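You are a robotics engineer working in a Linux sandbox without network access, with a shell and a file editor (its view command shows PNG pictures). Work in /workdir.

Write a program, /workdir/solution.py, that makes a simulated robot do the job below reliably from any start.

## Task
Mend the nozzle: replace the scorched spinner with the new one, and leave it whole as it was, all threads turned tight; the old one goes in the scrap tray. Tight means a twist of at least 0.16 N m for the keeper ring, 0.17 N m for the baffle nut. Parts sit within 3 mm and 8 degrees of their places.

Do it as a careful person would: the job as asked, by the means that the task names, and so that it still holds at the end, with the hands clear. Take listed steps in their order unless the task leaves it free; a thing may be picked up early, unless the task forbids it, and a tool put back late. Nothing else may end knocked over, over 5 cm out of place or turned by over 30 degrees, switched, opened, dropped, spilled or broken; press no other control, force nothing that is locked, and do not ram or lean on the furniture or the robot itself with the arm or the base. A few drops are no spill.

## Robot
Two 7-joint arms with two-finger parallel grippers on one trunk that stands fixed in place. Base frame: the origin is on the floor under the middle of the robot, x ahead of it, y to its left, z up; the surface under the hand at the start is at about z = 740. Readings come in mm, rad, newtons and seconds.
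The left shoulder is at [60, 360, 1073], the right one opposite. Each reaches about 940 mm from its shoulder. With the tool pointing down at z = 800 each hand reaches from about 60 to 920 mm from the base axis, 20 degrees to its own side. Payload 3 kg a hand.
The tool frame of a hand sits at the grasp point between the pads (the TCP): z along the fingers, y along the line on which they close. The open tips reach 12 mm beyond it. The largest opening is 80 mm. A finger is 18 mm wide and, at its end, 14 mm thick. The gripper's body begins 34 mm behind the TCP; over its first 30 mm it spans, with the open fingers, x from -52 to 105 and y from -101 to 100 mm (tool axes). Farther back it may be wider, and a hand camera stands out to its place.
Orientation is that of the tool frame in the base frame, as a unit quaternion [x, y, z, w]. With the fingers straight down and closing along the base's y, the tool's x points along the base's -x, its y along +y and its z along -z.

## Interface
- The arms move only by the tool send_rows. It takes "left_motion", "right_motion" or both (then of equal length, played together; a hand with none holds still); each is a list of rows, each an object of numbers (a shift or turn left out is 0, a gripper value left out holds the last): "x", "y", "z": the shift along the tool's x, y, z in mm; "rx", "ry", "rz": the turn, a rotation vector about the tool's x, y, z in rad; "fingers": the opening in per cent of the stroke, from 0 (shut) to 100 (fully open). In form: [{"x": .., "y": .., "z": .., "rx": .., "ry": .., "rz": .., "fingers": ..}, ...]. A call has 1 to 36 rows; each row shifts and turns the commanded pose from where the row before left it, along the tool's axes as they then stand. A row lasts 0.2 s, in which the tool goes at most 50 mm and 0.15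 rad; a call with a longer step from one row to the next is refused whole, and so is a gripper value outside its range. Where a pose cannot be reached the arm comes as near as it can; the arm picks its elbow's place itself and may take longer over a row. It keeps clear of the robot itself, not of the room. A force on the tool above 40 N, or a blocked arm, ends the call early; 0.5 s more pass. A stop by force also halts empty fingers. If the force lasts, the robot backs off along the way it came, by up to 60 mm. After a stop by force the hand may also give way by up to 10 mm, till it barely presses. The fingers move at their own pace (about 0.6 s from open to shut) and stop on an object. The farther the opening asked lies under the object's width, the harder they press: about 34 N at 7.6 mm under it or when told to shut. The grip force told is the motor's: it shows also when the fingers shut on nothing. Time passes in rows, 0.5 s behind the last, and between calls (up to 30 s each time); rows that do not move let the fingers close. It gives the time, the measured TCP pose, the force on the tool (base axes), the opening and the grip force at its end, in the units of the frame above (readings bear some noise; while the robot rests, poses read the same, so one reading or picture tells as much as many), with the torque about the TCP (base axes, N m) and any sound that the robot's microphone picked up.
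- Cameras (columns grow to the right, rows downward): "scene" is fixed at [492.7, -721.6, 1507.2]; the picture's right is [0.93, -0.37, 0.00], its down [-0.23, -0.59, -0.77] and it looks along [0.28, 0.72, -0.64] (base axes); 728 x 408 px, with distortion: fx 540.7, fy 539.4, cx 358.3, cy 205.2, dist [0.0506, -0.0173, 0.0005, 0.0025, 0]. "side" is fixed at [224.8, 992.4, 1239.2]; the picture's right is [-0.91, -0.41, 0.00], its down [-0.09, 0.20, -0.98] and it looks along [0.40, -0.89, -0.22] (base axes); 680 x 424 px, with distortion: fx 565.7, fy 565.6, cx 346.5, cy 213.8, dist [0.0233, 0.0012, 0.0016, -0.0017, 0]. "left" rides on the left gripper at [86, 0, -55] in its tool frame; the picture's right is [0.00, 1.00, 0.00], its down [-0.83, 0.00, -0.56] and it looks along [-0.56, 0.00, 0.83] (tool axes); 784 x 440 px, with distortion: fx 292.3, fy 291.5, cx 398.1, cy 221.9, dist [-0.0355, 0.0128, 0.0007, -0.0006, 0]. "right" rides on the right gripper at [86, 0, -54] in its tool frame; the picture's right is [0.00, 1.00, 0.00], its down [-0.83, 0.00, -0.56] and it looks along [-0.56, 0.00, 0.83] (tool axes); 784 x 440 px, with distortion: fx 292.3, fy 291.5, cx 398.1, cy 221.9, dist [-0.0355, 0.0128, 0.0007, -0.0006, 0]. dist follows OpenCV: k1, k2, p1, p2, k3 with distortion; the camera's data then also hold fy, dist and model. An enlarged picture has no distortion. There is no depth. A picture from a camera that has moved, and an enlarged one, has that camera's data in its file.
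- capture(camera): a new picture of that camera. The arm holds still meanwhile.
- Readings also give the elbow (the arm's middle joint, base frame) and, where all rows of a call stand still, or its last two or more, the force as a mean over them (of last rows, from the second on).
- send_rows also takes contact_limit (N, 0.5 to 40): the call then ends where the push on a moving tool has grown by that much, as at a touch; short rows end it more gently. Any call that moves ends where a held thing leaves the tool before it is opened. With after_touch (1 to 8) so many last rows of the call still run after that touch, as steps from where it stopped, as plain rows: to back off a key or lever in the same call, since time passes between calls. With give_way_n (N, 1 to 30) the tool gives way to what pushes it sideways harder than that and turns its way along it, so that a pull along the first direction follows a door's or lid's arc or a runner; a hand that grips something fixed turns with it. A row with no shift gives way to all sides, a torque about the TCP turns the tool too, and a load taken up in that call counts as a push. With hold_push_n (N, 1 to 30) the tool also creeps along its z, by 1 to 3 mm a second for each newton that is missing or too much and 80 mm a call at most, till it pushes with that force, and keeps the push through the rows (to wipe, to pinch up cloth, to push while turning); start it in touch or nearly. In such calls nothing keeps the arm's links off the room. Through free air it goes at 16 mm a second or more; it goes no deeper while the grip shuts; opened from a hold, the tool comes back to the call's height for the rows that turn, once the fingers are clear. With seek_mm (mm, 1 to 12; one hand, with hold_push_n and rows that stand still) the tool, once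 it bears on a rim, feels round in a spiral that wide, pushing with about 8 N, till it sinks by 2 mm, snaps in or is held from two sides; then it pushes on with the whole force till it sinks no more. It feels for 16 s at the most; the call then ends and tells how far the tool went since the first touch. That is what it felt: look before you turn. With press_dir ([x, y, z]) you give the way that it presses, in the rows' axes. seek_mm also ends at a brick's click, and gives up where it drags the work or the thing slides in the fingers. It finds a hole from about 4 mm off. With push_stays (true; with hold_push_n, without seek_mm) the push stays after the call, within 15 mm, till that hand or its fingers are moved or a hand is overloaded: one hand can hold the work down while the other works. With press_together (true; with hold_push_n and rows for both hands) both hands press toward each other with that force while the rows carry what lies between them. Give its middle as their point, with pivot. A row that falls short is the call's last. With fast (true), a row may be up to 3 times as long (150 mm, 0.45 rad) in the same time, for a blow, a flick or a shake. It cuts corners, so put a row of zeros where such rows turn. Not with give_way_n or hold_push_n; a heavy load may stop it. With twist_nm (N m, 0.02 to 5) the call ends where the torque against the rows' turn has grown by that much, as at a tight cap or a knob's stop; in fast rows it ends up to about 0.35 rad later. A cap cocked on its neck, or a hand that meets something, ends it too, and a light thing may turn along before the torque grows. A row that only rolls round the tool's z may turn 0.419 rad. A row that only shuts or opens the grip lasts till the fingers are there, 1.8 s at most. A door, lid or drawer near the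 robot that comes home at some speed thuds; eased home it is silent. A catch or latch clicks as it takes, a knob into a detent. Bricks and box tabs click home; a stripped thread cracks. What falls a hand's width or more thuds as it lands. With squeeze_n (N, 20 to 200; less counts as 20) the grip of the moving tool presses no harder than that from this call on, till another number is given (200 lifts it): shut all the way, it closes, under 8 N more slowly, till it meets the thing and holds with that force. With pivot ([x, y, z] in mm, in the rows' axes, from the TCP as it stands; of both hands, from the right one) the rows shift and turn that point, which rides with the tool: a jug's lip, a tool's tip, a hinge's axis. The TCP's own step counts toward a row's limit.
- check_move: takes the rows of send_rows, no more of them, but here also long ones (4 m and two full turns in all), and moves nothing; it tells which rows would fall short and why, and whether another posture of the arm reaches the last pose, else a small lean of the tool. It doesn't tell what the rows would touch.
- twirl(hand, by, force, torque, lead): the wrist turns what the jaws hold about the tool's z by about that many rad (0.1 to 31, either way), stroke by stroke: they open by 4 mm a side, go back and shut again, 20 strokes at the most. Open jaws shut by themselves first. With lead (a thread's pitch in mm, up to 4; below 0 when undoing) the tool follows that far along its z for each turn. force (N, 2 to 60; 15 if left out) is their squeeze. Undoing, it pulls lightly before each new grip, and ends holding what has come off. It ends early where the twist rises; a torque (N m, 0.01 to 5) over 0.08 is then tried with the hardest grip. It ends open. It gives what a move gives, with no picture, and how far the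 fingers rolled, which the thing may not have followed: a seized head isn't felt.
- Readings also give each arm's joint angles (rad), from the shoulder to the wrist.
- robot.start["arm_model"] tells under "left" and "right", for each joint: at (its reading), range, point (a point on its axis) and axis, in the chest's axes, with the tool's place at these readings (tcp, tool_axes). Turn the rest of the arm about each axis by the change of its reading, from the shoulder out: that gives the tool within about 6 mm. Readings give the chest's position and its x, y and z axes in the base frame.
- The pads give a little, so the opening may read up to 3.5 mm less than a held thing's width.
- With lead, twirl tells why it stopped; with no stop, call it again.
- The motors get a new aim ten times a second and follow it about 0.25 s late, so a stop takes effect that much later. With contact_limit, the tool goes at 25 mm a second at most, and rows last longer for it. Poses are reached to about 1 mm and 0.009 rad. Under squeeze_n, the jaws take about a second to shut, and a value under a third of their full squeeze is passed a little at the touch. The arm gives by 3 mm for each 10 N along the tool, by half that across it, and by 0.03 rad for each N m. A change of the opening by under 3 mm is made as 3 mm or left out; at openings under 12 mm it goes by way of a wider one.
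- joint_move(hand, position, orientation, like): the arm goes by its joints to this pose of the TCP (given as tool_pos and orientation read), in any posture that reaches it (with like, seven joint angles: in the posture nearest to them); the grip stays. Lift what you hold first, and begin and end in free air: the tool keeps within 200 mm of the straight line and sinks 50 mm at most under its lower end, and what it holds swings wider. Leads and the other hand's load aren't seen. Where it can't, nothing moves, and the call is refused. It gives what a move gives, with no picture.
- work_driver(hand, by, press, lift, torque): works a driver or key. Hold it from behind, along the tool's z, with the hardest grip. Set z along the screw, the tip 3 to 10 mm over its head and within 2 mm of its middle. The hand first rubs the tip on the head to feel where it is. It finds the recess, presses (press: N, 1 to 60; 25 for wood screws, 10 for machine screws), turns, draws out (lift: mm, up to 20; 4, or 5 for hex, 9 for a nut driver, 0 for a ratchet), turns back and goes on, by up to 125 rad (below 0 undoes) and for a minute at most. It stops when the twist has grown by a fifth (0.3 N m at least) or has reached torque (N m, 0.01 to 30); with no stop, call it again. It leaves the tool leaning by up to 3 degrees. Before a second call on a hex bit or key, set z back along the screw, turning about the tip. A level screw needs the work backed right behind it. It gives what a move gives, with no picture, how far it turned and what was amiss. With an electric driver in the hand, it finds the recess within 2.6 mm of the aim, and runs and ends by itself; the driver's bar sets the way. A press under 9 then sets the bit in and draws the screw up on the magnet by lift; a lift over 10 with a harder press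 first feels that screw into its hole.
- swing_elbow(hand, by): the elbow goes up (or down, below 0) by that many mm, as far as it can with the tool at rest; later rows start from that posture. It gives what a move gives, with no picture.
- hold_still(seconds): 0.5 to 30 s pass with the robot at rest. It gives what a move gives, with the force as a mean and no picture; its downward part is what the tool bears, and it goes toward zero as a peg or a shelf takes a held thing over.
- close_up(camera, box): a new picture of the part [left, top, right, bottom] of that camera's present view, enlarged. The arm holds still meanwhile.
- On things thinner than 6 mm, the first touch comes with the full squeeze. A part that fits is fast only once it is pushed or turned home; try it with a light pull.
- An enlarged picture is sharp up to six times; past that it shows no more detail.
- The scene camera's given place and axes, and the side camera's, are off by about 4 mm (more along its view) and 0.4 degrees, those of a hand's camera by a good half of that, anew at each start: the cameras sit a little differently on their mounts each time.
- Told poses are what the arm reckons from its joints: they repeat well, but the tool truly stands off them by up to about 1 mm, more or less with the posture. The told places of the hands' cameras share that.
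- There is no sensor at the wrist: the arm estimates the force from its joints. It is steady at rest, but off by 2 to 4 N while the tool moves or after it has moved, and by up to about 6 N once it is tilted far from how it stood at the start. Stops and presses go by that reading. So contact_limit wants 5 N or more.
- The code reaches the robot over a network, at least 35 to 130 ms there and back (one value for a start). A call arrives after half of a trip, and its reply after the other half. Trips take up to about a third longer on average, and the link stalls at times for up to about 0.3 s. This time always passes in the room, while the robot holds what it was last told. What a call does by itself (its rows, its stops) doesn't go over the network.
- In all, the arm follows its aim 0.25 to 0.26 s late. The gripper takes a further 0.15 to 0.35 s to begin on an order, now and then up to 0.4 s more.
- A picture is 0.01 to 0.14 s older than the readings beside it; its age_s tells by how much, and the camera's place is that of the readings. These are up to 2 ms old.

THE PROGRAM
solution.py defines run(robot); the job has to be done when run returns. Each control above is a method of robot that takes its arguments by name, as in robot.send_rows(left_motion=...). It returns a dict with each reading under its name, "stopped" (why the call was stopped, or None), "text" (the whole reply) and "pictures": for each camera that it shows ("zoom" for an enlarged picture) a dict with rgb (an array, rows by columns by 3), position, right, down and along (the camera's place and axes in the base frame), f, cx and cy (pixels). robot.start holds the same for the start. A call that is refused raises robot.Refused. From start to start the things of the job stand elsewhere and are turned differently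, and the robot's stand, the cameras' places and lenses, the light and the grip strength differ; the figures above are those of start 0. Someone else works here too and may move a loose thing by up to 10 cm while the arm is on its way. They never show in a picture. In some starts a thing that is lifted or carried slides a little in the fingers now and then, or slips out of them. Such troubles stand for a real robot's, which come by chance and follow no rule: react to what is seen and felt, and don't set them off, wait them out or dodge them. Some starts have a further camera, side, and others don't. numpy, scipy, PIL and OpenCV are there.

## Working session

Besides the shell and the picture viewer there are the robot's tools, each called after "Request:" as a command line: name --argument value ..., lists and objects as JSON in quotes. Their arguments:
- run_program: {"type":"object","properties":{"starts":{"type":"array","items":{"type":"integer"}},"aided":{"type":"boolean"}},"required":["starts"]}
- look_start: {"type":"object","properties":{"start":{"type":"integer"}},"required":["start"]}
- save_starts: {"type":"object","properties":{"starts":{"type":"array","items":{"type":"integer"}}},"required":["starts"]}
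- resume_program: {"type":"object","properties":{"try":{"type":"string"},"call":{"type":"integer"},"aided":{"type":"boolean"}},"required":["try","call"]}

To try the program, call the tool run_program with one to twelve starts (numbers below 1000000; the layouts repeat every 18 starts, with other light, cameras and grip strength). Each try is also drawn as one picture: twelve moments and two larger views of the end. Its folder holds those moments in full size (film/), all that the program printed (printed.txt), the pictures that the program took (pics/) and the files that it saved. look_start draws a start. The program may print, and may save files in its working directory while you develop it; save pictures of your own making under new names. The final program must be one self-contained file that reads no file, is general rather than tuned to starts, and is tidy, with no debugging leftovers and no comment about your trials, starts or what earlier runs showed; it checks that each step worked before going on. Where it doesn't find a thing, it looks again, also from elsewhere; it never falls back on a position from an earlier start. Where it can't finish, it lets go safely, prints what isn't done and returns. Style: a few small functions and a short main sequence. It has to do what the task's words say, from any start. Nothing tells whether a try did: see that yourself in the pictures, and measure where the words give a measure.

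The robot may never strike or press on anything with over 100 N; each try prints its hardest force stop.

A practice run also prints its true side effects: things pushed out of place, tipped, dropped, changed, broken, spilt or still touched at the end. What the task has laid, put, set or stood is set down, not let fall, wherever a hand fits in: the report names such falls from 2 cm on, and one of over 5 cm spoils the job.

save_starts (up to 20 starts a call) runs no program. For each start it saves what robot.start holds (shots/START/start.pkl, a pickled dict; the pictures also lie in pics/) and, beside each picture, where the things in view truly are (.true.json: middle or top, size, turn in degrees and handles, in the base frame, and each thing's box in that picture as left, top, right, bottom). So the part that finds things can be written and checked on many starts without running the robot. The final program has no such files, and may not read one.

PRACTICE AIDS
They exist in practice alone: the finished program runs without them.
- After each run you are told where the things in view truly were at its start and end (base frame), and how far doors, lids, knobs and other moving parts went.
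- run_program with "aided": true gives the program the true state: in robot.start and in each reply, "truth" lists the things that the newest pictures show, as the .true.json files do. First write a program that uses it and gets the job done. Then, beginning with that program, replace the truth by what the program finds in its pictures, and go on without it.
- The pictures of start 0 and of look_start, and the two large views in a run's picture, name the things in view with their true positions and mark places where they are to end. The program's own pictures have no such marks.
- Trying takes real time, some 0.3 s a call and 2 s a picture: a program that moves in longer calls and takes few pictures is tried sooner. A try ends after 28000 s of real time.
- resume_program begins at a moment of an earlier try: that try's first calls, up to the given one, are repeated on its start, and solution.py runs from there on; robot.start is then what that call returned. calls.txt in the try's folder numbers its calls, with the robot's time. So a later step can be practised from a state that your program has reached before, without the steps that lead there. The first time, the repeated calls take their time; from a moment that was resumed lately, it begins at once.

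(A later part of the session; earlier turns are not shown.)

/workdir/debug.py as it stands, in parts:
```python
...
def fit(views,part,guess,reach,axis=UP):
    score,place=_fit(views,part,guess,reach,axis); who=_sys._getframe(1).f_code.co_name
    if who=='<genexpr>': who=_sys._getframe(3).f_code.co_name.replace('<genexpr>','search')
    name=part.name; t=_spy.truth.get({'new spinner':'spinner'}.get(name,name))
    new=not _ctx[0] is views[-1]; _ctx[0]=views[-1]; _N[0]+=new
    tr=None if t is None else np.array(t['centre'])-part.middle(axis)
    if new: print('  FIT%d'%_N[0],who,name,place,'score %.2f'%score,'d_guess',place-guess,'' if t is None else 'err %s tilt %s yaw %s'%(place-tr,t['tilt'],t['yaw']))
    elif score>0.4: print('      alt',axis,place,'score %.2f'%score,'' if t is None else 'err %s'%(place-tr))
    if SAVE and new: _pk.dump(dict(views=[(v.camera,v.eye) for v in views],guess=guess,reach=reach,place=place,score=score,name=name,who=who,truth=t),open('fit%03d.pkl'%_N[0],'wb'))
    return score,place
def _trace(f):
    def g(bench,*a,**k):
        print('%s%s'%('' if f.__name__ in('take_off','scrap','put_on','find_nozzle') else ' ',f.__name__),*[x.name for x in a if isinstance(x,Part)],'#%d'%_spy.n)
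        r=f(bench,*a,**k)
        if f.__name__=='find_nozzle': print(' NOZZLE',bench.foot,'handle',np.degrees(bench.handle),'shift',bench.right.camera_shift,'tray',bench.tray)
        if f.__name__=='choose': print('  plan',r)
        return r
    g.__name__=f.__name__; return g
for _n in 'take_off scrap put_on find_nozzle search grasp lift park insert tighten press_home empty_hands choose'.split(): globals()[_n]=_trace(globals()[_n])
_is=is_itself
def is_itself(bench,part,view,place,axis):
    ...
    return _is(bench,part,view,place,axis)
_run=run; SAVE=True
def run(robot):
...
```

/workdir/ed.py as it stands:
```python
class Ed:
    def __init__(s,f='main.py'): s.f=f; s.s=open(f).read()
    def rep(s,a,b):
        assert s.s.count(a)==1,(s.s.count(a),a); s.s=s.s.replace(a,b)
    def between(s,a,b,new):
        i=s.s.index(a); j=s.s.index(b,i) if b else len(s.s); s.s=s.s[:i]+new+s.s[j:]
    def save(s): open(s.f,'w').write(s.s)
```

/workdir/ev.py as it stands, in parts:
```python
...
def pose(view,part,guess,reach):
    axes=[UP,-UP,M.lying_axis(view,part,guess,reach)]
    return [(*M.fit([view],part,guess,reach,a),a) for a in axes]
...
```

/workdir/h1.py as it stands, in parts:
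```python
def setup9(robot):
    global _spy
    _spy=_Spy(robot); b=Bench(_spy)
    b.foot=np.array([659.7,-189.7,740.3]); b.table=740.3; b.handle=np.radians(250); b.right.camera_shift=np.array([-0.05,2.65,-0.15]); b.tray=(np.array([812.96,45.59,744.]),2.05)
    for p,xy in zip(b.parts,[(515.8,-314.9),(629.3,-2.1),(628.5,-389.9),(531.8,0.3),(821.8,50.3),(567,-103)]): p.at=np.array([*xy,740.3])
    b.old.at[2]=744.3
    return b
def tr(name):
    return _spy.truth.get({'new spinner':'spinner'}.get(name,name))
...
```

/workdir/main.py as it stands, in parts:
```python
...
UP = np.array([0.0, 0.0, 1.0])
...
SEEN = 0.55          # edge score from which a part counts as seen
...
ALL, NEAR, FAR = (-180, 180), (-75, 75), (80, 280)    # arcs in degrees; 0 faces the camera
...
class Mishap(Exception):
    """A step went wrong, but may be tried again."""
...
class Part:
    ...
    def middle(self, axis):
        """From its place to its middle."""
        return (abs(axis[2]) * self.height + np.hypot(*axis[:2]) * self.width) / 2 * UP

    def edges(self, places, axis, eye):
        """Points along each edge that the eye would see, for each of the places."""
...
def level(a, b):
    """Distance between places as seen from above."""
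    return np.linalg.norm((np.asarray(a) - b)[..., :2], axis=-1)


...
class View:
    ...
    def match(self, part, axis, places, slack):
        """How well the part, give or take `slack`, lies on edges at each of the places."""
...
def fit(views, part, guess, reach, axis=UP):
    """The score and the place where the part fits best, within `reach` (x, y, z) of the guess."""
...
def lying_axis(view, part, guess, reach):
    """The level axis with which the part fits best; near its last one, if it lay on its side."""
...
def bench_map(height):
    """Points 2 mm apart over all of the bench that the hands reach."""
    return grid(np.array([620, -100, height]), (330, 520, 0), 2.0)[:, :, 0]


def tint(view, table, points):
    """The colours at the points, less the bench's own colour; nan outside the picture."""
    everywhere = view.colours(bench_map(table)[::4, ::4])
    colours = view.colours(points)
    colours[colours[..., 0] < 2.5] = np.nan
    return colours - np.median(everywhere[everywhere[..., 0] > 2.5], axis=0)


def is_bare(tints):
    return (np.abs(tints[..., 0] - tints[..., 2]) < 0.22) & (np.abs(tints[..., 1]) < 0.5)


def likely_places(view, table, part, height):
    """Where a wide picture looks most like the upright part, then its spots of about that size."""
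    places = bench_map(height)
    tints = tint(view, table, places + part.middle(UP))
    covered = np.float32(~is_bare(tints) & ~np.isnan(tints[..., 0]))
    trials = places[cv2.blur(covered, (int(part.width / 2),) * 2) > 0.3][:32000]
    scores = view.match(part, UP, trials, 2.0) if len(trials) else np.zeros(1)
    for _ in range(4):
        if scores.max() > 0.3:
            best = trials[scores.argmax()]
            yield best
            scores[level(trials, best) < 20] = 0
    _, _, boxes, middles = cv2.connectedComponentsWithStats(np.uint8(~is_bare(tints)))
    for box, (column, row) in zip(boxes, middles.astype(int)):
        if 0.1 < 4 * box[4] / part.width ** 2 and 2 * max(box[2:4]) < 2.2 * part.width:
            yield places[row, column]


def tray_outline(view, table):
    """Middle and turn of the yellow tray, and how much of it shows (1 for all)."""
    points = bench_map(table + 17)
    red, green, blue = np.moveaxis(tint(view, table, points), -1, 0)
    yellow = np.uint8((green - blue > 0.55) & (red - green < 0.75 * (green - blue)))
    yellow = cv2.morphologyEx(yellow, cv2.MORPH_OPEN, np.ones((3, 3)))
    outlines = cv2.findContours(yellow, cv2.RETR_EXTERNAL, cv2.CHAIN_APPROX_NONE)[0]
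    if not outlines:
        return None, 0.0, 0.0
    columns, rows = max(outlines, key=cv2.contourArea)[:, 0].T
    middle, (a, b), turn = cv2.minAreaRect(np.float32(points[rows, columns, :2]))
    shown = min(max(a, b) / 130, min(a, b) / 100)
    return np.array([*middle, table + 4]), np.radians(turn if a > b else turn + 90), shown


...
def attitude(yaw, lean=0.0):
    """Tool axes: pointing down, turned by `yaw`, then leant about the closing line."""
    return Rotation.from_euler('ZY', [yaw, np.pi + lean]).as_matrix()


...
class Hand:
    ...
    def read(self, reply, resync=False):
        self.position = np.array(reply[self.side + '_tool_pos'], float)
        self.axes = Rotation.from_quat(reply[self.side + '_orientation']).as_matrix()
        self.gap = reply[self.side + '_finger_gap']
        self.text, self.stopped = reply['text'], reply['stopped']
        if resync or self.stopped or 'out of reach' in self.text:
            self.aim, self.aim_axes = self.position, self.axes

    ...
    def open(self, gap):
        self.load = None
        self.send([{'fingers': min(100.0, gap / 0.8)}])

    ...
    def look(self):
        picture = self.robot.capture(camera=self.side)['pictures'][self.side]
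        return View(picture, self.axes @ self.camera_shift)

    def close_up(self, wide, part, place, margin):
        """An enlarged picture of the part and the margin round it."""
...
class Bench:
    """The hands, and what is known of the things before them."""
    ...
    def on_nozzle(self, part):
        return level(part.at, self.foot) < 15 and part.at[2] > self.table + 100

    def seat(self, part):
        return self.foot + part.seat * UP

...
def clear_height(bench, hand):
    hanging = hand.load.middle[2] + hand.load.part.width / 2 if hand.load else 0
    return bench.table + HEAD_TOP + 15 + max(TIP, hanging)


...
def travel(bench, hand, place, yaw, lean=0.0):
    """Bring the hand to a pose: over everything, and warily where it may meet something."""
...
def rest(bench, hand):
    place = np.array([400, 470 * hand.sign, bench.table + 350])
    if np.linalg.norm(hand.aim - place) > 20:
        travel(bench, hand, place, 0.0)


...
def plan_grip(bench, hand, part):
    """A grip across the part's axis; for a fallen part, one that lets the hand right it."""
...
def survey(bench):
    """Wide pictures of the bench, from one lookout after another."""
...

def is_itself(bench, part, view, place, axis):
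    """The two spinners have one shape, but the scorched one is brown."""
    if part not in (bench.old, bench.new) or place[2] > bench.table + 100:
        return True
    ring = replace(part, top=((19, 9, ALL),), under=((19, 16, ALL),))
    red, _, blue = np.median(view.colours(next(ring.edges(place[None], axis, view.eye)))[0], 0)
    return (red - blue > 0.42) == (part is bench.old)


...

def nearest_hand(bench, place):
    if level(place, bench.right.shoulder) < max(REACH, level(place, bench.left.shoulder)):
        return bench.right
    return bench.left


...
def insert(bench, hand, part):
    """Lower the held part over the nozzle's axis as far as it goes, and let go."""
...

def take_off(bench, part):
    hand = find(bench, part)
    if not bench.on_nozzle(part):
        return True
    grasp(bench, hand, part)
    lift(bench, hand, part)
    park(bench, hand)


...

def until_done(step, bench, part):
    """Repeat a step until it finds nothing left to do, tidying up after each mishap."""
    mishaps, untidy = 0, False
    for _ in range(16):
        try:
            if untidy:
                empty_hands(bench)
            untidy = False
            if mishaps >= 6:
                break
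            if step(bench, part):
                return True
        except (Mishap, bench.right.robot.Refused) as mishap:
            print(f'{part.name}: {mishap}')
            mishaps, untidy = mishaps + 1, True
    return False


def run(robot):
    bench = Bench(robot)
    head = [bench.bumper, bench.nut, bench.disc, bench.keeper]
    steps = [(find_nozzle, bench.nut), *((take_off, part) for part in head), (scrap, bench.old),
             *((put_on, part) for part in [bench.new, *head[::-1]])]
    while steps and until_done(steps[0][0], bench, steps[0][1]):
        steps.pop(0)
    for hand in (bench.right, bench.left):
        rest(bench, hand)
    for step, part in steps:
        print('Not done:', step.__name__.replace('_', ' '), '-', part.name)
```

View /workdir/o.png

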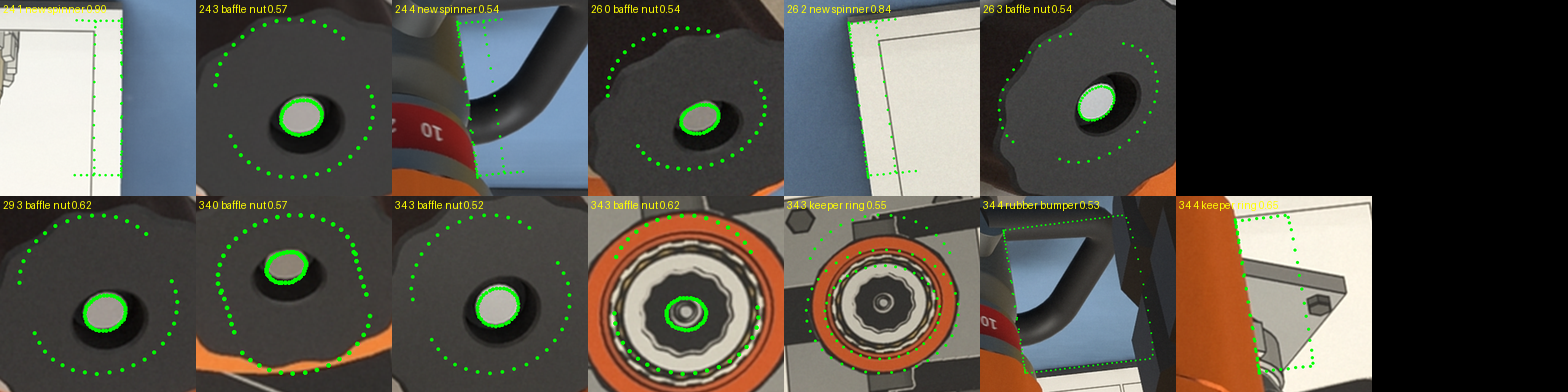

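```bash
cd /workdir && cat > /tmp/e.py <<'EOF'
import sys; sys.path.insert(0,'/workdir')
from ed import Ed
e=Ed()
e.between("def likely_places","def tray_outline",'''def likely_places(view, table, part, height):
    """Places in a wide picture that may hold the part, and whether a thing stands alone there."""
    places = bench_map(height)
    tints = tint(view, table, places + part.middle(UP))
    covered = np.float32(~is_bare(tints) & ~np.isnan(tints[..., 0]))
    trials = places[cv2.blur(covered, (int(part.width / 2),) * 2) > 0.3][:32000]
    scores = view.match(part, UP, trials, 2.0) if len(trials) else np.zeros(1)
    for _ in range(4):
        if scores.max() > 0.3:
            best = trials[scores.argmax()]
            yield best, False
            scores[level(trials, best) < 20] = 0
    _, _, boxes, middles = cv2.connectedComponentsWithStats(np.uint8(~is_bare(tints)))
    for box, (column, row) in zip(boxes, middles.astype(int)):
        if 0.1 < 4 * box[4] / part.width ** 2 and 2 * max(box[2:4]) < 2.2 * part.width:
            yield places[row, column], True


def is_scorched(view, table, spinner, place, axis):
    """The two spinners have one shape, but the scorched one is dark brown."""
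    ring = replace(spinner, top=((22, 7, ALL),), under=((22, 12, ALL),))
    red, green, blue = np.median(tint(view, table, next(ring.edges(place[None], axis, view.eye)))[0], 0)
    return red - blue - green > 1.0


''')
e.between("def is_itself","def nearest_hand",'''def best_pose(view, part, guess, reach, upright, lying):
    """Score, place and axis of the part near the guess; in doubt it stands as it last did."""
    axes = [UP] + [-UP] * bool(part.under and not upright)
    if lying:
        axes.append(lying_axis(view, part, guess, reach))
    poses = [(*fit([view], part, guess, reach, axis), axis) for axis in axes]
    return max(poses, key=lambda pose: pose[0] + 0.045 * (pose[2][2] == part.axis[2]))


def search(bench, part, height):
    """Look all over the bench for a part that rests at that height; True if it was found."""
    raised = height > bench.table
    reach = (12, 12, 4 * raised)
    others = [other for other in bench.parts if other is not part and other.at is not None]
    for wide in survey(bench):
        for guess, alone in likely_places(wide, bench.table, part, height):
            if any(level(guess, other.at) < other.width / 2 + 18 * alone for other in others):
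                continue
            view = bench.right.close_up(wide, part, guess, reach)
            score, place, axis = best_pose(view, part, guess, reach, raised, alone and not raised)
            if part in (bench.old, bench.new):
                score *= is_scorched(wide, bench.table, part, place, axis) == (part is bench.old)
            if score > (SEEN + 0.1 if raised else SEEN - 0.1 if alone else SEEN + 0.2):
                part.at, part.axis = place, axis
                return True
    return False


def inspect(bench, hand, part):
    """Look for the part from over its last place; True if it is there."""
    seated, guess, reach = bench.on_nozzle(part), part.at, (14, 14, 0)
    if seated:
        rise = 8 + part.height / 5
        guess, reach = bench.seat(part) + (rise - 3) * UP, (0.4, 0.6, rise)
        travel(bench, hand, bench.seat(part) + (part.height + 55) * UP, 0.0)
    else:
        tcp, yaw, lean = plan_grip(bench, hand, part)
        if part.axis[2] == 1:
            travel(bench, hand, tcp - 55 * attitude(yaw, lean)[:, 2], yaw, lean)
        else:
            travel(bench, hand, np.array([*part.at[:2], clear_height(bench, hand)]), yaw)
    view = hand.close_up(hand.look(), part, guess, reach)
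    score, place, axis = best_pose(view, part, guess, reach, seated, part.axis[2] == 0)
    if score < SEEN - (0.1 if seated or axis[2] == 0 else 0):
        return False
    part.at, part.axis = place, axis
    return True


''')
e.rep('''def take_off(bench, part):''','''def locate(bench, part):
    if not search(bench, part, bench.table):
        raise Mishap('it is nowhere to be seen')
    return True


def take_off(bench, part):''')
e.between("def run(robot)",None,'''def run(robot):
    bench = Bench(robot)
    head = [bench.bumper, bench.nut, bench.disc, bench.keeper]
    steps = [(find_nozzle, bench.nut), (locate, bench.new),
             *((take_off, part) for part in head), (scrap, bench.old),
             *((put_on, part) for part in [bench.new, *head[::-1]])]
    while steps and until_done(bench, *steps[0]):
        steps.pop(0)
    until_done(bench, withdraw, bench.bumper)
    for step, part in steps:
        print('Not done:', step.__name__.replace('_', ' '), '-', part.name)
''')
e.rep("def until_done(step, bench, part):","""def withdraw(bench, _):
    for hand in (bench.right, bench.left):
        rest(bench, hand)
    return True


def until_done(bench, step, part):""")
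e.save()
s=open('/workdir/debug.py').read()
i=s.index("_is=is_itself"); j=s.index("_run=run")
s=s[:i]+'''_is=is_scorched
def is_scorched(view,table,part,place,axis):
    ring=replace(part, top=((22, 7, ALL),), under=((22, 12, ALL),)); c=np.median(tint(view,table,next(ring.edges(place[None], axis, view.eye)))[0], 0); print('  COLOUR',part.name,c,'brown %.2f'%(c[0]-c[2]-c[1]))
    return _is(view,table,part,place,axis)
'''+s[j:]
s=s.replace("if who=='<genexpr>': who=_sys._getframe(3).f_code.co_name.replace('<genexpr>','search')","if who in('<listcomp>','best_pose'): who=_sys._getframe(2+(who=='<listcomp>')).f_code.co_name")
s=s.replace("('take_off','scrap','put_on','find_nozzle')","('take_off','scrap','put_on','find_nozzle','locate')").replace("'take_off scrap","'locate take_off scrap")
open('/workdir/debug.py','w').write(s)
EOF
python /tmp/e.py; python --version; cat > h3.py <<'EOF'
def run(robot):
    b=setup9(robot)
    for p in (b.bumper,b.keeper,b.nut,b.new,b.disc): p.at=None
    for _ in survey(b): pass
    for p in (b.new,b.bumper,b.keeper,b.nut,b.disc):
        print('FOUND',search(b,p,b.table),p.name,p.at,p.axis,tr(p.name))
    for p in (b.new,b.keeper,b.disc,b.nut,b.bumper):
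        print('DONE',until_done(b,put_on,p))
    withdraw(b,None)
EOF
cat main.py debug.py h1.py h3.py > solution.py
```

```text
Python 3.13.15
```

Request:
resume_program --try "020_start9" --call 526 --aided true

```text
start 9: the program ran to its end; ended at 2211 s after 361 calls; force stops 0; side effects: none; picture: runs/026_start9/film.png
truly, at the start (base frame, mm): spinner middle [567.0, -103.0, 748.0], turned 20.0 degrees; baffle disc middle [660.0, -190.0, 909.0], turned -20.0 degrees; keeper ring middle [660.0, -190.0, 897.0], turned -20.0 degrees; baffle nut middle [660.0, -190.0, 919.0], turned -20.0 degrees; rubber bumper middle [660.0, -190.0, 883.0], turned -20.0 degrees; scrap top [814.0, 48.0, 744.0], turned -63.0 degrees; scrap tray middle [814.0, 48.0, 755.0], turned -63.0 degrees
truly, at the end (base frame, mm): spinner middle [659.0, -190.0, 888.0], turned -33.0 degrees; baffle disc middle [660.0, -190.0, 909.0], turned -33.0 degrees; keeper ring middle [660.0, -190.0, 897.0], turned -56.0 degrees; baffle nut middle [660.0, -190.0, 919.0], turned -63.0 degrees; rubber bumper middle [660.0, -190.0, 883.0], turned -27.0 degrees; scorched spinner middle [820.0, 48.0, 752.0], turned 49.0 degrees; scrap top [815.0, 48.0, 744.0], turned -63.0 degrees
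 2177s send_ right=7 conta=8 [602.5, 25.4, 795.3] yaw 0.60 lean 0.00 F [-0.7, -0.8, 1.2] gap 24.3 
    #339 2178s send_ right=1 squee=200 [602.5, 25.6, 795.4] yaw 0.60 lean 0.00 F [-0.9, -0.4, 1.1] gap 9.4 
 lift rubber bumper #339
    #340 2180s send_ right=3 [602.3, 25.5, 815.6] yaw 0.60 lean 0.00 F [-0.4, 0.4, 0.6] gap 9.3 
 insert rubber bumper #340
    #341 2182s send_ right=11 [601.5, 24.7, 998.1] yaw 0.60 lean 0.00 F [0.4, 0.4, -0.9] gap 9.3 
    #342 2184s send_ right=5 [658.5, -164.5, 1000.5] yaw -0.00 lean 0.00 F [-0.6, 0.5, 0.1] gap 9.3 
  FIT37 insert rubber bumper [ 659.03 -189.3   945.55] score 0.53 d_guess [0.1  1.   0.15] err [1.03 0.7  0.55] tilt 1 yaw -29.0
    #345 2185s send_ right=3 [659.0, -164.6, 987.7] yaw -0.00 lean 0.00 F [-0.1, 1.1, 2.1] gap 9.3 
    #346 2191s send_ right=25 conta=6 [659.3, -164.9, 940.7] yaw -0.00 lean 0.00 F [0.4, -0.8, 1.7] gap 9.3 
    #347 2192s send_ right=1 [659.4, -164.7, 940.7] yaw -0.00 lean 0.00 F [0.1, -0.8, 2.2] gap 21.3 
put_on rubber bumper #347
    #348 2193s send_ right=2 [659.1, -164.7, 952.3] yaw -0.00 lean -0.01 F [-1.2, -0.7, 1.0] gap 21.3 
    #349 2194s send_ right=1 [659.8, -189.3, 965.8] yaw -0.00 lean 0.00 F [0.0, -0.2, 0.1] gap 21.3 
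  FIT38 inspect rubber bumper [ 659.4  -189.45  857.55] score 0.82 d_guess [ -0.3    0.25 -14.55] err [-0.6   0.55  0.55] tilt 0 yaw -27.0
 grasp rubber bumper #351
    #352 2195s send_ right=1 [659.1, -189.7, 965.6] yaw -0.00 lean 0.00 F [0.5, 0.4, -0.9] gap 73.6 
    #353 2198s send_ right=9 conta=10 [659.2, -189.2, 923.2] yaw -0.00 lean 0.00 F [0.1, 0.1, 1.9] gap 73.6 
    #354 2200s send_ right=7 conta=8 [659.2, -189.7, 898.8] yaw -0.00 lean -0.00 F [-0.9, 1.2, 1.2] gap 73.6 
    #355 2202s send_ right=1 squee=200 [659.1, -189.7, 898.6] yaw -0.00 lean -0.00 F [-0.9, 1.2, 1.1] gap 58.6 
 press_home rubber bumper #355
    #356 2205s send_ right=17 conta=24 [659.4, -189.8, 897.5] yaw -0.00 lean -0.01 F [-1.5, 0.0, 2.4] gap 58.4 >> heard: snap / stopped in row 15 (right hand): touch
    #357 2206s send_ right=1 [659.5, -189.8, 897.5] yaw -0.00 lean 0.00 F [-1.3, -0.2, 2.0] gap 80.0 
put_on rubber bumper #357
    #358 2208s send_ right=4 [659.6, -189.9, 964.7] yaw -0.00 lean 0.00 F [1.5, -0.1, 1.8] gap 80.0 
  FIT39 inspect rubber bumper [ 659.7  -189.85  856.55] score 0.78 d_guess [  0.    -0.15 -15.55] err [-0.3   0.15  0.55] tilt 0 yaw -27.0
DONE True
    #361 2211s send_ right=11 [401.7, -469.9, 1090.4] yaw -0.00 lean 0.01 F [-0.5, -0.1, 1.2] gap 80.0
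```

```bash
cd /workdir; grep -E "FIT|alt|COLOUR|FOUND|DONE|^[a-z]|reach|heard|twirl" runs/026_start9/printed.txt | cut -c1-215
```

```text
  FIT1 search new spinner [495.15 190.25 740.3 ] score 0.86 d_guess [1.15 0.25 0.  ] err [-1.85  4.25  0.3 ] tilt 180 yaw -3.0
      alt [-0. -0. -1.] [495.   185.25 740.3 ] score 1.03 err [-2.   -0.75  0.3 ]
  COLOUR new spinner [0.71 0.57 0.35] brown -0.20
FOUND True new spinner [495.   185.25 740.3 ] [-0. -0. -1.] {'name': 'spinner', 'centre': [497.0, 186.0, 748.0], 'size': [47.0, 47.0, 16.0], 'yaw': -3.0, 'tilt': 180, 'foot_top_z': [740.0, 756.0]}
  FIT2 search rubber bumper [501.4  -71.85 740.3 ] score 0.41 d_guess [-2.6  -1.85  0.  ] err [-0.6  -0.85  0.3 ] tilt 180 yaw 12.0
      alt [-0. -0. -1.] [500.85 -71.65 740.3 ] score 0.71 err [-1.15 -0.65  0.3 ]
  FIT3 search rubber bumper [492.75 153.15 740.3 ] score 0.22 d_guess [-1.25 -0.85  0.  ] err [ -9.25 224.15   0.3 ] tilt 180 yaw 12.0
  FIT4 search rubber bumper [777.75  27.   740.3 ] score 0.30 d_guess [1.75 1.   0.  ] err [275.75  98.     0.3 ] tilt 180 yaw 12.0
  FIT5 search rubber bumper [ 804.85 -401.25  740.3 ] score 0.26 d_guess [-1.15  0.75  0.  ] err [ 302.85 -330.25    0.3 ] tilt 180 yaw 12.0
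  FIT6 search rubber bumper [501.15 -71.6  740.3 ] score 0.41 d_guess [ 1.15 -1.6   0.  ] err [-0.85 -0.6   0.3 ] tilt 180 yaw 12.0
      alt [-0. -0. -1.] [500.85 -71.65 740.3 ] score 0.69 err [-1.15 -0.65  0.3 ]
FOUND True rubber bumper [500.85 -71.65 740.3 ] [-0. -0. -1.] {'name': 'rubber bumper', 'centre': [502.0, -71.0, 767.0], 'size': [59.0, 59.0, 54.0], 'yaw': 12.0, 'tilt': 180, 'foot_top_z': [740.0, 794.0]}
  FIT7 search keeper ring [ 515.  -313.6  740.3] score 0.78 d_guess [1.  0.4 0. ] err [ 0.   0.4 -0.2] tilt 180 yaw -23.0
      alt [-0. -0. -1.] [ 515.  -314.   740.3] score 0.93 err [ 0.   0.  -0.2]
FOUND True keeper ring [ 515.  -314.   740.3] [-0. -0. -1.] {'name': 'keeper ring', 'centre': [515.0, -314.0, 748.0], 'size': [38.0, 38.0, 15.0], 'yaw': -23.0, 'tilt': 180, 'foot_top_z': [740.0, 755.0]}
  FIT8 search baffle nut [ 635.85 -378.6   740.3 ] score 0.90 d_guess [-0.15  1.4   0.  ] err [-0.15  0.4   0.3 ] tilt 180 yaw -84.0
      alt [-0. -0. -1.] [ 636.  -379.   740.3] score 0.99 err [0.  0.  0.3]
FOUND True baffle nut [ 636.  -379.   740.3] [-0. -0. -1.] {'name': 'baffle nut', 'centre': [636.0, -379.0, 746.0], 'size': [25.0, 25.0, 12.0], 'yaw': -84.0, 'tilt': 180, 'foot_top_z': [740.0, 752.0]}
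  FIT9 search baffle disc [ 634.15 -148.    740.3 ] score 0.29 d_guess [2.15 0.   0.  ] err [ 130.15 -240.    -13.7 ] tilt 90 yaw 4.0
  FIT10 search baffle disc [502.75  94.   740.3 ] score 0.25 d_guess [  0.75 -12.     0.  ] err [ -1.25   2.   -13.7 ] tilt 90 yaw 4.0
  FIT11 search baffle disc [504.85  90.75 740.3 ] score 0.27 d_guess [-1.15  0.75  0.  ] err [  0.85  -1.25 -13.7 ] tilt 90 yaw 4.0
      alt [ 0.07 -1.    0.  ] [502.75  91.   740.3 ] score 0.60 err [-1.25 -1.   -0.2 ]
FOUND True baffle disc [502.75  91.   740.3 ] [ 0.07 -1.    0.  ] {'name': 'baffle disc', 'centre': [504.0, 92.0, 758.0], 'size': [35.0, 35.0, 8.0], 'yaw': 4.0, 'tilt': 90, 'foot_top_z': [735.0, 780.0]}
put_on new spinner #30
  FIT12 inspect new spinner [497.  187.6 740.3] score 0.78 d_guess [2.   2.35 0.  ] err [0.  1.6 0.3] tilt 180 yaw -3.0
      alt [-0. -0. -1.] [495.75 186.25 740.3 ] score 1.10 err [-1.25  0.25  0.3 ]
put_on new spinner #49
  FIT13 inspect new spinner [638.01   3.35 740.3 ] score 0.12 d_guess [11.1  1.5  0. ] err [ 27.01 -34.65   0.3 ] tilt 0 yaw 2.0
  FIT14 search new spinner [609.15  37.15 740.3 ] score 1.07 d_guess [1.15 1.15 0.  ] err [-1.85 -0.85  0.3 ] tilt 0 yaw 2.0
      alt [-0. -0. -1.] [607.15  34.7  740.3 ] score 0.66 err [-3.85 -3.3   0.3 ]
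  COLOUR new spinner [ 0.27  0.09 -0.15] brown 0.33
  FIT15 inspect new spinner [610.3   38.15 740.3 ] score 1.06 d_guess [1.15 1.   0.  ] err [-0.7   0.15  0.3 ] tilt 0 yaw 2.0
  FIT16 insert new spinner [ 660.94 -189.6   944.35] score 0.64 d_guess [ 1.55  0.   -0.95] err [ 0.94  0.4  -0.65] tilt 0 yaw -32.0
put_on new spinner #76
  FIT17 inspect new spinner [ 659.85 -190.25  879.2 ] score 0.70 d_guess [ 0.15 -0.55 -9.3 ] err [ 0.85 -0.25 -0.8 ] tilt 0 yaw -32.0
DONE True
put_on keeper ring #79
  FIT18 inspect keeper ring [ 514.4  -313.75  740.3 ] score 0.77 d_guess [-0.6   0.25  0.  ] err [-0.6   0.25 -0.2 ] tilt 180 yaw -23.0
      alt [-0. -0. -1.] [ 514.75 -313.6   740.3 ] score 0.89 err [-0.25  0.4  -0.2 ]
put_on keeper ring #98
  FIT19 inspect keeper ring [617.68   4.76 740.3 ] score 0.29 d_guess [-8.2   1.45  0.  ] err [ -4.32   1.76 -11.2 ] tilt 90 yaw 44.0
      alt [ 0.71 -0.7   0.  ] [620.48   3.06 740.3 ] score 0.79 err [-1.52  0.06  0.3 ]
put_on keeper ring #118
  FIT20 inspect keeper ring [629.73   1.85 740.3 ] score 1.02 d_guess [ 1.   -0.25  0.  ] err [-0.27 -0.15 -0.2 ] tilt 0 yaw -21.0
      alt [-0. -0. -1.] [630.28   2.25 740.3 ] score 0.61 err [ 0.28  0.25 -0.2 ]
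  FIT21 insert keeper ring [ 660.9 -189.7  944.8] score 0.78 d_guess [ 0.9  0.  -0.3] err [0.9 0.3 0.3] tilt 0 yaw -55.0
put_on keeper ring #138
  FIT22 inspect keeper ring [ 659.95 -189.95  894.1 ] score 0.79 d_guess [ 0.25 -0.25 -3.5 ] err [-0.05  0.05 -0.4 ] tilt 0 yaw -56.0
    #146 1492s twirl force=30 by=22.84955592153876 lead=1.5 torqu=0.35 [659.5, -189.7, 910.1] yaw -2.10 lean -0.00 F [-1.0, -0.1, -0.2] gap 56.3 >> fingers rolled: 17.802 / strokes: 7
    #148 1532s twirl force=30 by=5.047555921538759 lead=1.5 torqu=0.35 [658.6, -190.4, 910.8] yaw 0.75 lean -0.00 F [0.6, 1.0, 0.2] gap 57.1 >> fingers rolled: 3.351 / strokes: 4 / stopped: the twist at the wrist ro
    #150 1546s twirl force=30 by=4.0 lead=1.5 torqu=0.35 [659.5, -189.9, 910.9] yaw 0.71 lean -0.00 F [1.5, 0.5, 1.3] gap 57.3 >> fingers rolled: 0.017 / strokes: 2 / stopped: the twist at the wrist rose to the torq
put_on keeper ring #151
  FIT23 inspect keeper ring [ 660.1  -189.95  889.6 ] score 0.74 d_guess [ 0.4  -0.25 -8.  ] err [0.1  0.05 0.1 ] tilt 0 yaw -56.0
DONE True
put_on baffle disc #155
  FIT24 inspect baffle disc [501.75 101.6  740.3 ] score 0.22 d_guess [-1.  10.6  0. ] err [ -2.25   9.6  -13.7 ] tilt 90 yaw 4.0
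      alt [ 0.07 -1.    0.  ] [503.2   91.85 740.3 ] score 0.56 err [-0.8  -0.15 -0.2 ]
put_on baffle disc #174
  FIT25 inspect baffle disc [631.68   1.78 740.3 ] score 0.92 d_guess [2.25 0.55 0.  ] err [-0.32  0.78  0.3 ] tilt 0 yaw 11.0
  FIT26 insert baffle disc [ 660.46 -189.65  944.95] score 0.91 d_guess [ 0.4  -0.15 -0.55] err [ 0.46  0.35 -0.05] tilt 0 yaw -32.0
put_on baffle disc #196
  FIT27 inspect baffle disc [ 660.1 -189.3  906.1] score 0.76 d_guess [ 0.4  0.4 -5.8] err [0.1 0.7 1.1] tilt 0 yaw -32.0
DONE True
put_on baffle nut #199
  FIT28 inspect baffle nut [ 635.55 -379.25  740.3 ] score 0.80 d_guess [-0.45 -0.25  0.  ] err [-0.45 -0.25  0.3 ] tilt 180 yaw -84.0
      alt [-0. -0. -1.] [ 635.6  -379.25  740.3 ] score 0.81 err [-0.4  -0.25  0.3 ]
put_on baffle nut #218
  FIT29 inspect baffle nut [627.93  14.34 740.3 ] score 0.22 d_guess [ 0.55 10.8   0.  ] err [-2.07  2.34 -5.7 ] tilt 90 yaw 28.0
      alt [ 0.44 -0.9   0.  ] [628.68  12.09 740.3 ] score 0.66 err [-1.32  0.09  0.8 ]
put_on baffle nut #238
  FIT30 inspect baffle nut [630.18  -1.56 740.3 ] score 0.91 d_guess [ 0.45 -2.4   0.  ] err [-0.82  0.44  0.3 ] tilt 0 yaw 14.0
      alt [-0. -0. -1.] [630.63  -1.16 740.3 ] score 0.89 err [-0.37  0.84  0.3 ]
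  FIT31 insert baffle nut [ 662.65 -189.05  943.2 ] score 0.67 d_guess [ 2.7  -0.25 -1.8 ] err [ 2.65 -0.05 -0.8 ] tilt 0 yaw -38.0
put_on baffle nut #258
  FIT32 inspect baffle nut [ 660.1  -189.85  918.9 ] score 0.70 d_guess [ 0.4  -0.15 -1.8 ] err [ 0.1   0.15 -0.1 ] tilt 0 yaw -38.0
    #266 1811s twirl force=30 by=31 lead=1.0 torqu=0.35 [660.0, -189.0, 932.2] yaw -1.59 lean 0.00 F [0.2, -0.5, 0.9] gap 37.8 >> fingers rolled: 17.279 / strokes: 7
    #268 1874s twirl force=30 by=21.906837720205825 lead=1.0 torqu=0.35 [659.8, -189.8, 928.5] yaw -1.60 lean -0.00 F [1.8, -0.2, 0.1] gap 37.8 >> fingers rolled: 15.708 / strokes: 6
    #270 1911s twirl force=30 by=6.198837720205827 lead=1.0 torqu=0.35 [659.5, -190.0, 927.4] yaw 0.79 lean -0.01 F [1.1, 0.4, 2.0] gap 37.8 >> fingers rolled: 4.503 / strokes: 4 / stopped: the twist at the wrist ro
    #272 1943s twirl force=30 by=4.0 lead=1.0 torqu=0.35 [659.9, -189.9, 928.6] yaw -0.41 lean 0.00 F [0.3, 0.3, 0.0] gap 37.0 >> fingers rolled: 3.997 / strokes: 5
    #274 1958s twirl force=30 by=4.0 lead=1.0 torqu=0.35 [659.8, -189.4, 927.7] yaw -0.84 lean 0.00 F [0.3, -0.6, 1.1] gap 37.8 >> fingers rolled: 0.367 / strokes: 2 / stopped: the twist at the wrist rose to the tor
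    #276 1989s twirl force=30 by=4.0 lead=1.0 torqu=0.35 [660.7, -190.1, 927.9] yaw -0.81 lean -0.00 F [1.6, 0.2, 0.6] gap 37.8 >> fingers rolled: 3.997 / strokes: 4
    #278 2028s twirl force=30 by=4.0 lead=1.0 torqu=0.35 [659.6, -191.0, 929.3] yaw -1.73 lean 0.00 F [-1.3, -0.1, 1.0] gap 37.0 >> fingers rolled: 3.997 / strokes: 5
    #280 2050s twirl force=30 by=4.0 lead=1.0 torqu=0.28 [659.7, -190.0, 928.3] yaw 1.19 lean -0.00 F [0.7, -1.8, 0.1] gap 37.8 >> fingers rolled: 0.035 / strokes: 2 / stopped: the twist at the wrist rose to the tor
    #282 2067s twirl force=30 by=4.0 lead=1.0 torqu=0.28 [659.5, -190.4, 927.8] yaw 1.23 lean -0.00 F [0.6, -0.3, 0.3] gap 37.8 >> fingers rolled: 0.908 / strokes: 2 / stopped: the twist at the wrist rose to the tor
put_on baffle nut #283
  FIT33 inspect baffle nut [ 660.1  -189.95  912.9 ] score 0.79 d_guess [ 0.4  -0.25 -7.8 ] err [ 0.1   0.05 -0.1 ] tilt 0 yaw -63.0
DONE True
put_on rubber bumper #287
  FIT34 inspect rubber bumper [500.7  -70.65 740.3 ] score 0.45 d_guess [-0.15  1.    0.  ] err [-1.3   0.35  0.3 ] tilt 180 yaw 12.0
      alt [-0. -0. -1.] [500.85 -70.65 740.3 ] score 0.83 err [-1.15  0.35  0.3 ]
put_on rubber bumper #306
  FIT35 inspect rubber bumper [610.87   4.65 740.3 ] score 0.23 d_guess [-14.     4.15   0.  ] err [-8.13  7.65 -1.7 ] tilt 90 yaw 64.0
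      alt [ 0.9  -0.43  0.  ] [617.47  -3.1  740.3 ] score 0.77 err [-1.53 -0.1   0.8 ]
put_on rubber bumper #326
  FIT36 inspect rubber bumper [616.88   5.34 740.3 ] score 0.96 d_guess [-7.75  4.25  0.  ] err [-0.12  0.34  0.3 ] tilt 0 yaw 7.0
      alt [-0. -0. -1.] [616.63   5.24 740.3 ] score 0.49 err [-0.37  0.24  0.3 ]
  FIT37 insert rubber bumper [ 659.03 -189.3   945.55] score 0.53 d_guess [0.1  1.   0.15] err [1.03 0.7  0.55] tilt 1 yaw -29.0
put_on rubber bumper #347
  FIT38 inspect rubber bumper [ 659.4  -189.45  857.55] score 0.82 d_guess [ -0.3    0.25 -14.55] err [-0.6   0.55  0.55] tilt 0 yaw -27.0
    #356 2205s send_ right=17 conta=24 [659.4, -189.8, 897.5] yaw -0.00 lean -0.01 F [-1.5, 0.0, 2.4] gap 58.4 >> heard: snap / stopped in row 15 (right hand): touch
put_on rubber bumper #357
  FIT39 inspect rubber bumper [ 659.7  -189.85  856.55] score 0.78 d_guess [  0.    -0.15 -15.55] err [-0.3   0.15  0.55] tilt 0 yaw -27.0
DONE True
```

```bash
cd /workdir && cat > /tmp/e.py <<'EOF'
import sys; sys.path.insert(0,'/workdir')
from ed import Ed
e=Ed()
e.rep("""        firm = firm + 1 if 'torque asked for' in hand.text else 0
        idle += not firm and (rise <= 0 or rolled < 1)
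""","""        if 'torque asked for' in hand.text:
            firm += 1
        elif rise <= 0 or rolled < 1:
            idle += 1
""")
e.save()
EOF
python /tmp/e.py; cp main.py main_v2.py; cat main.py debug.py > solution.py
```

```text
(no output)
```

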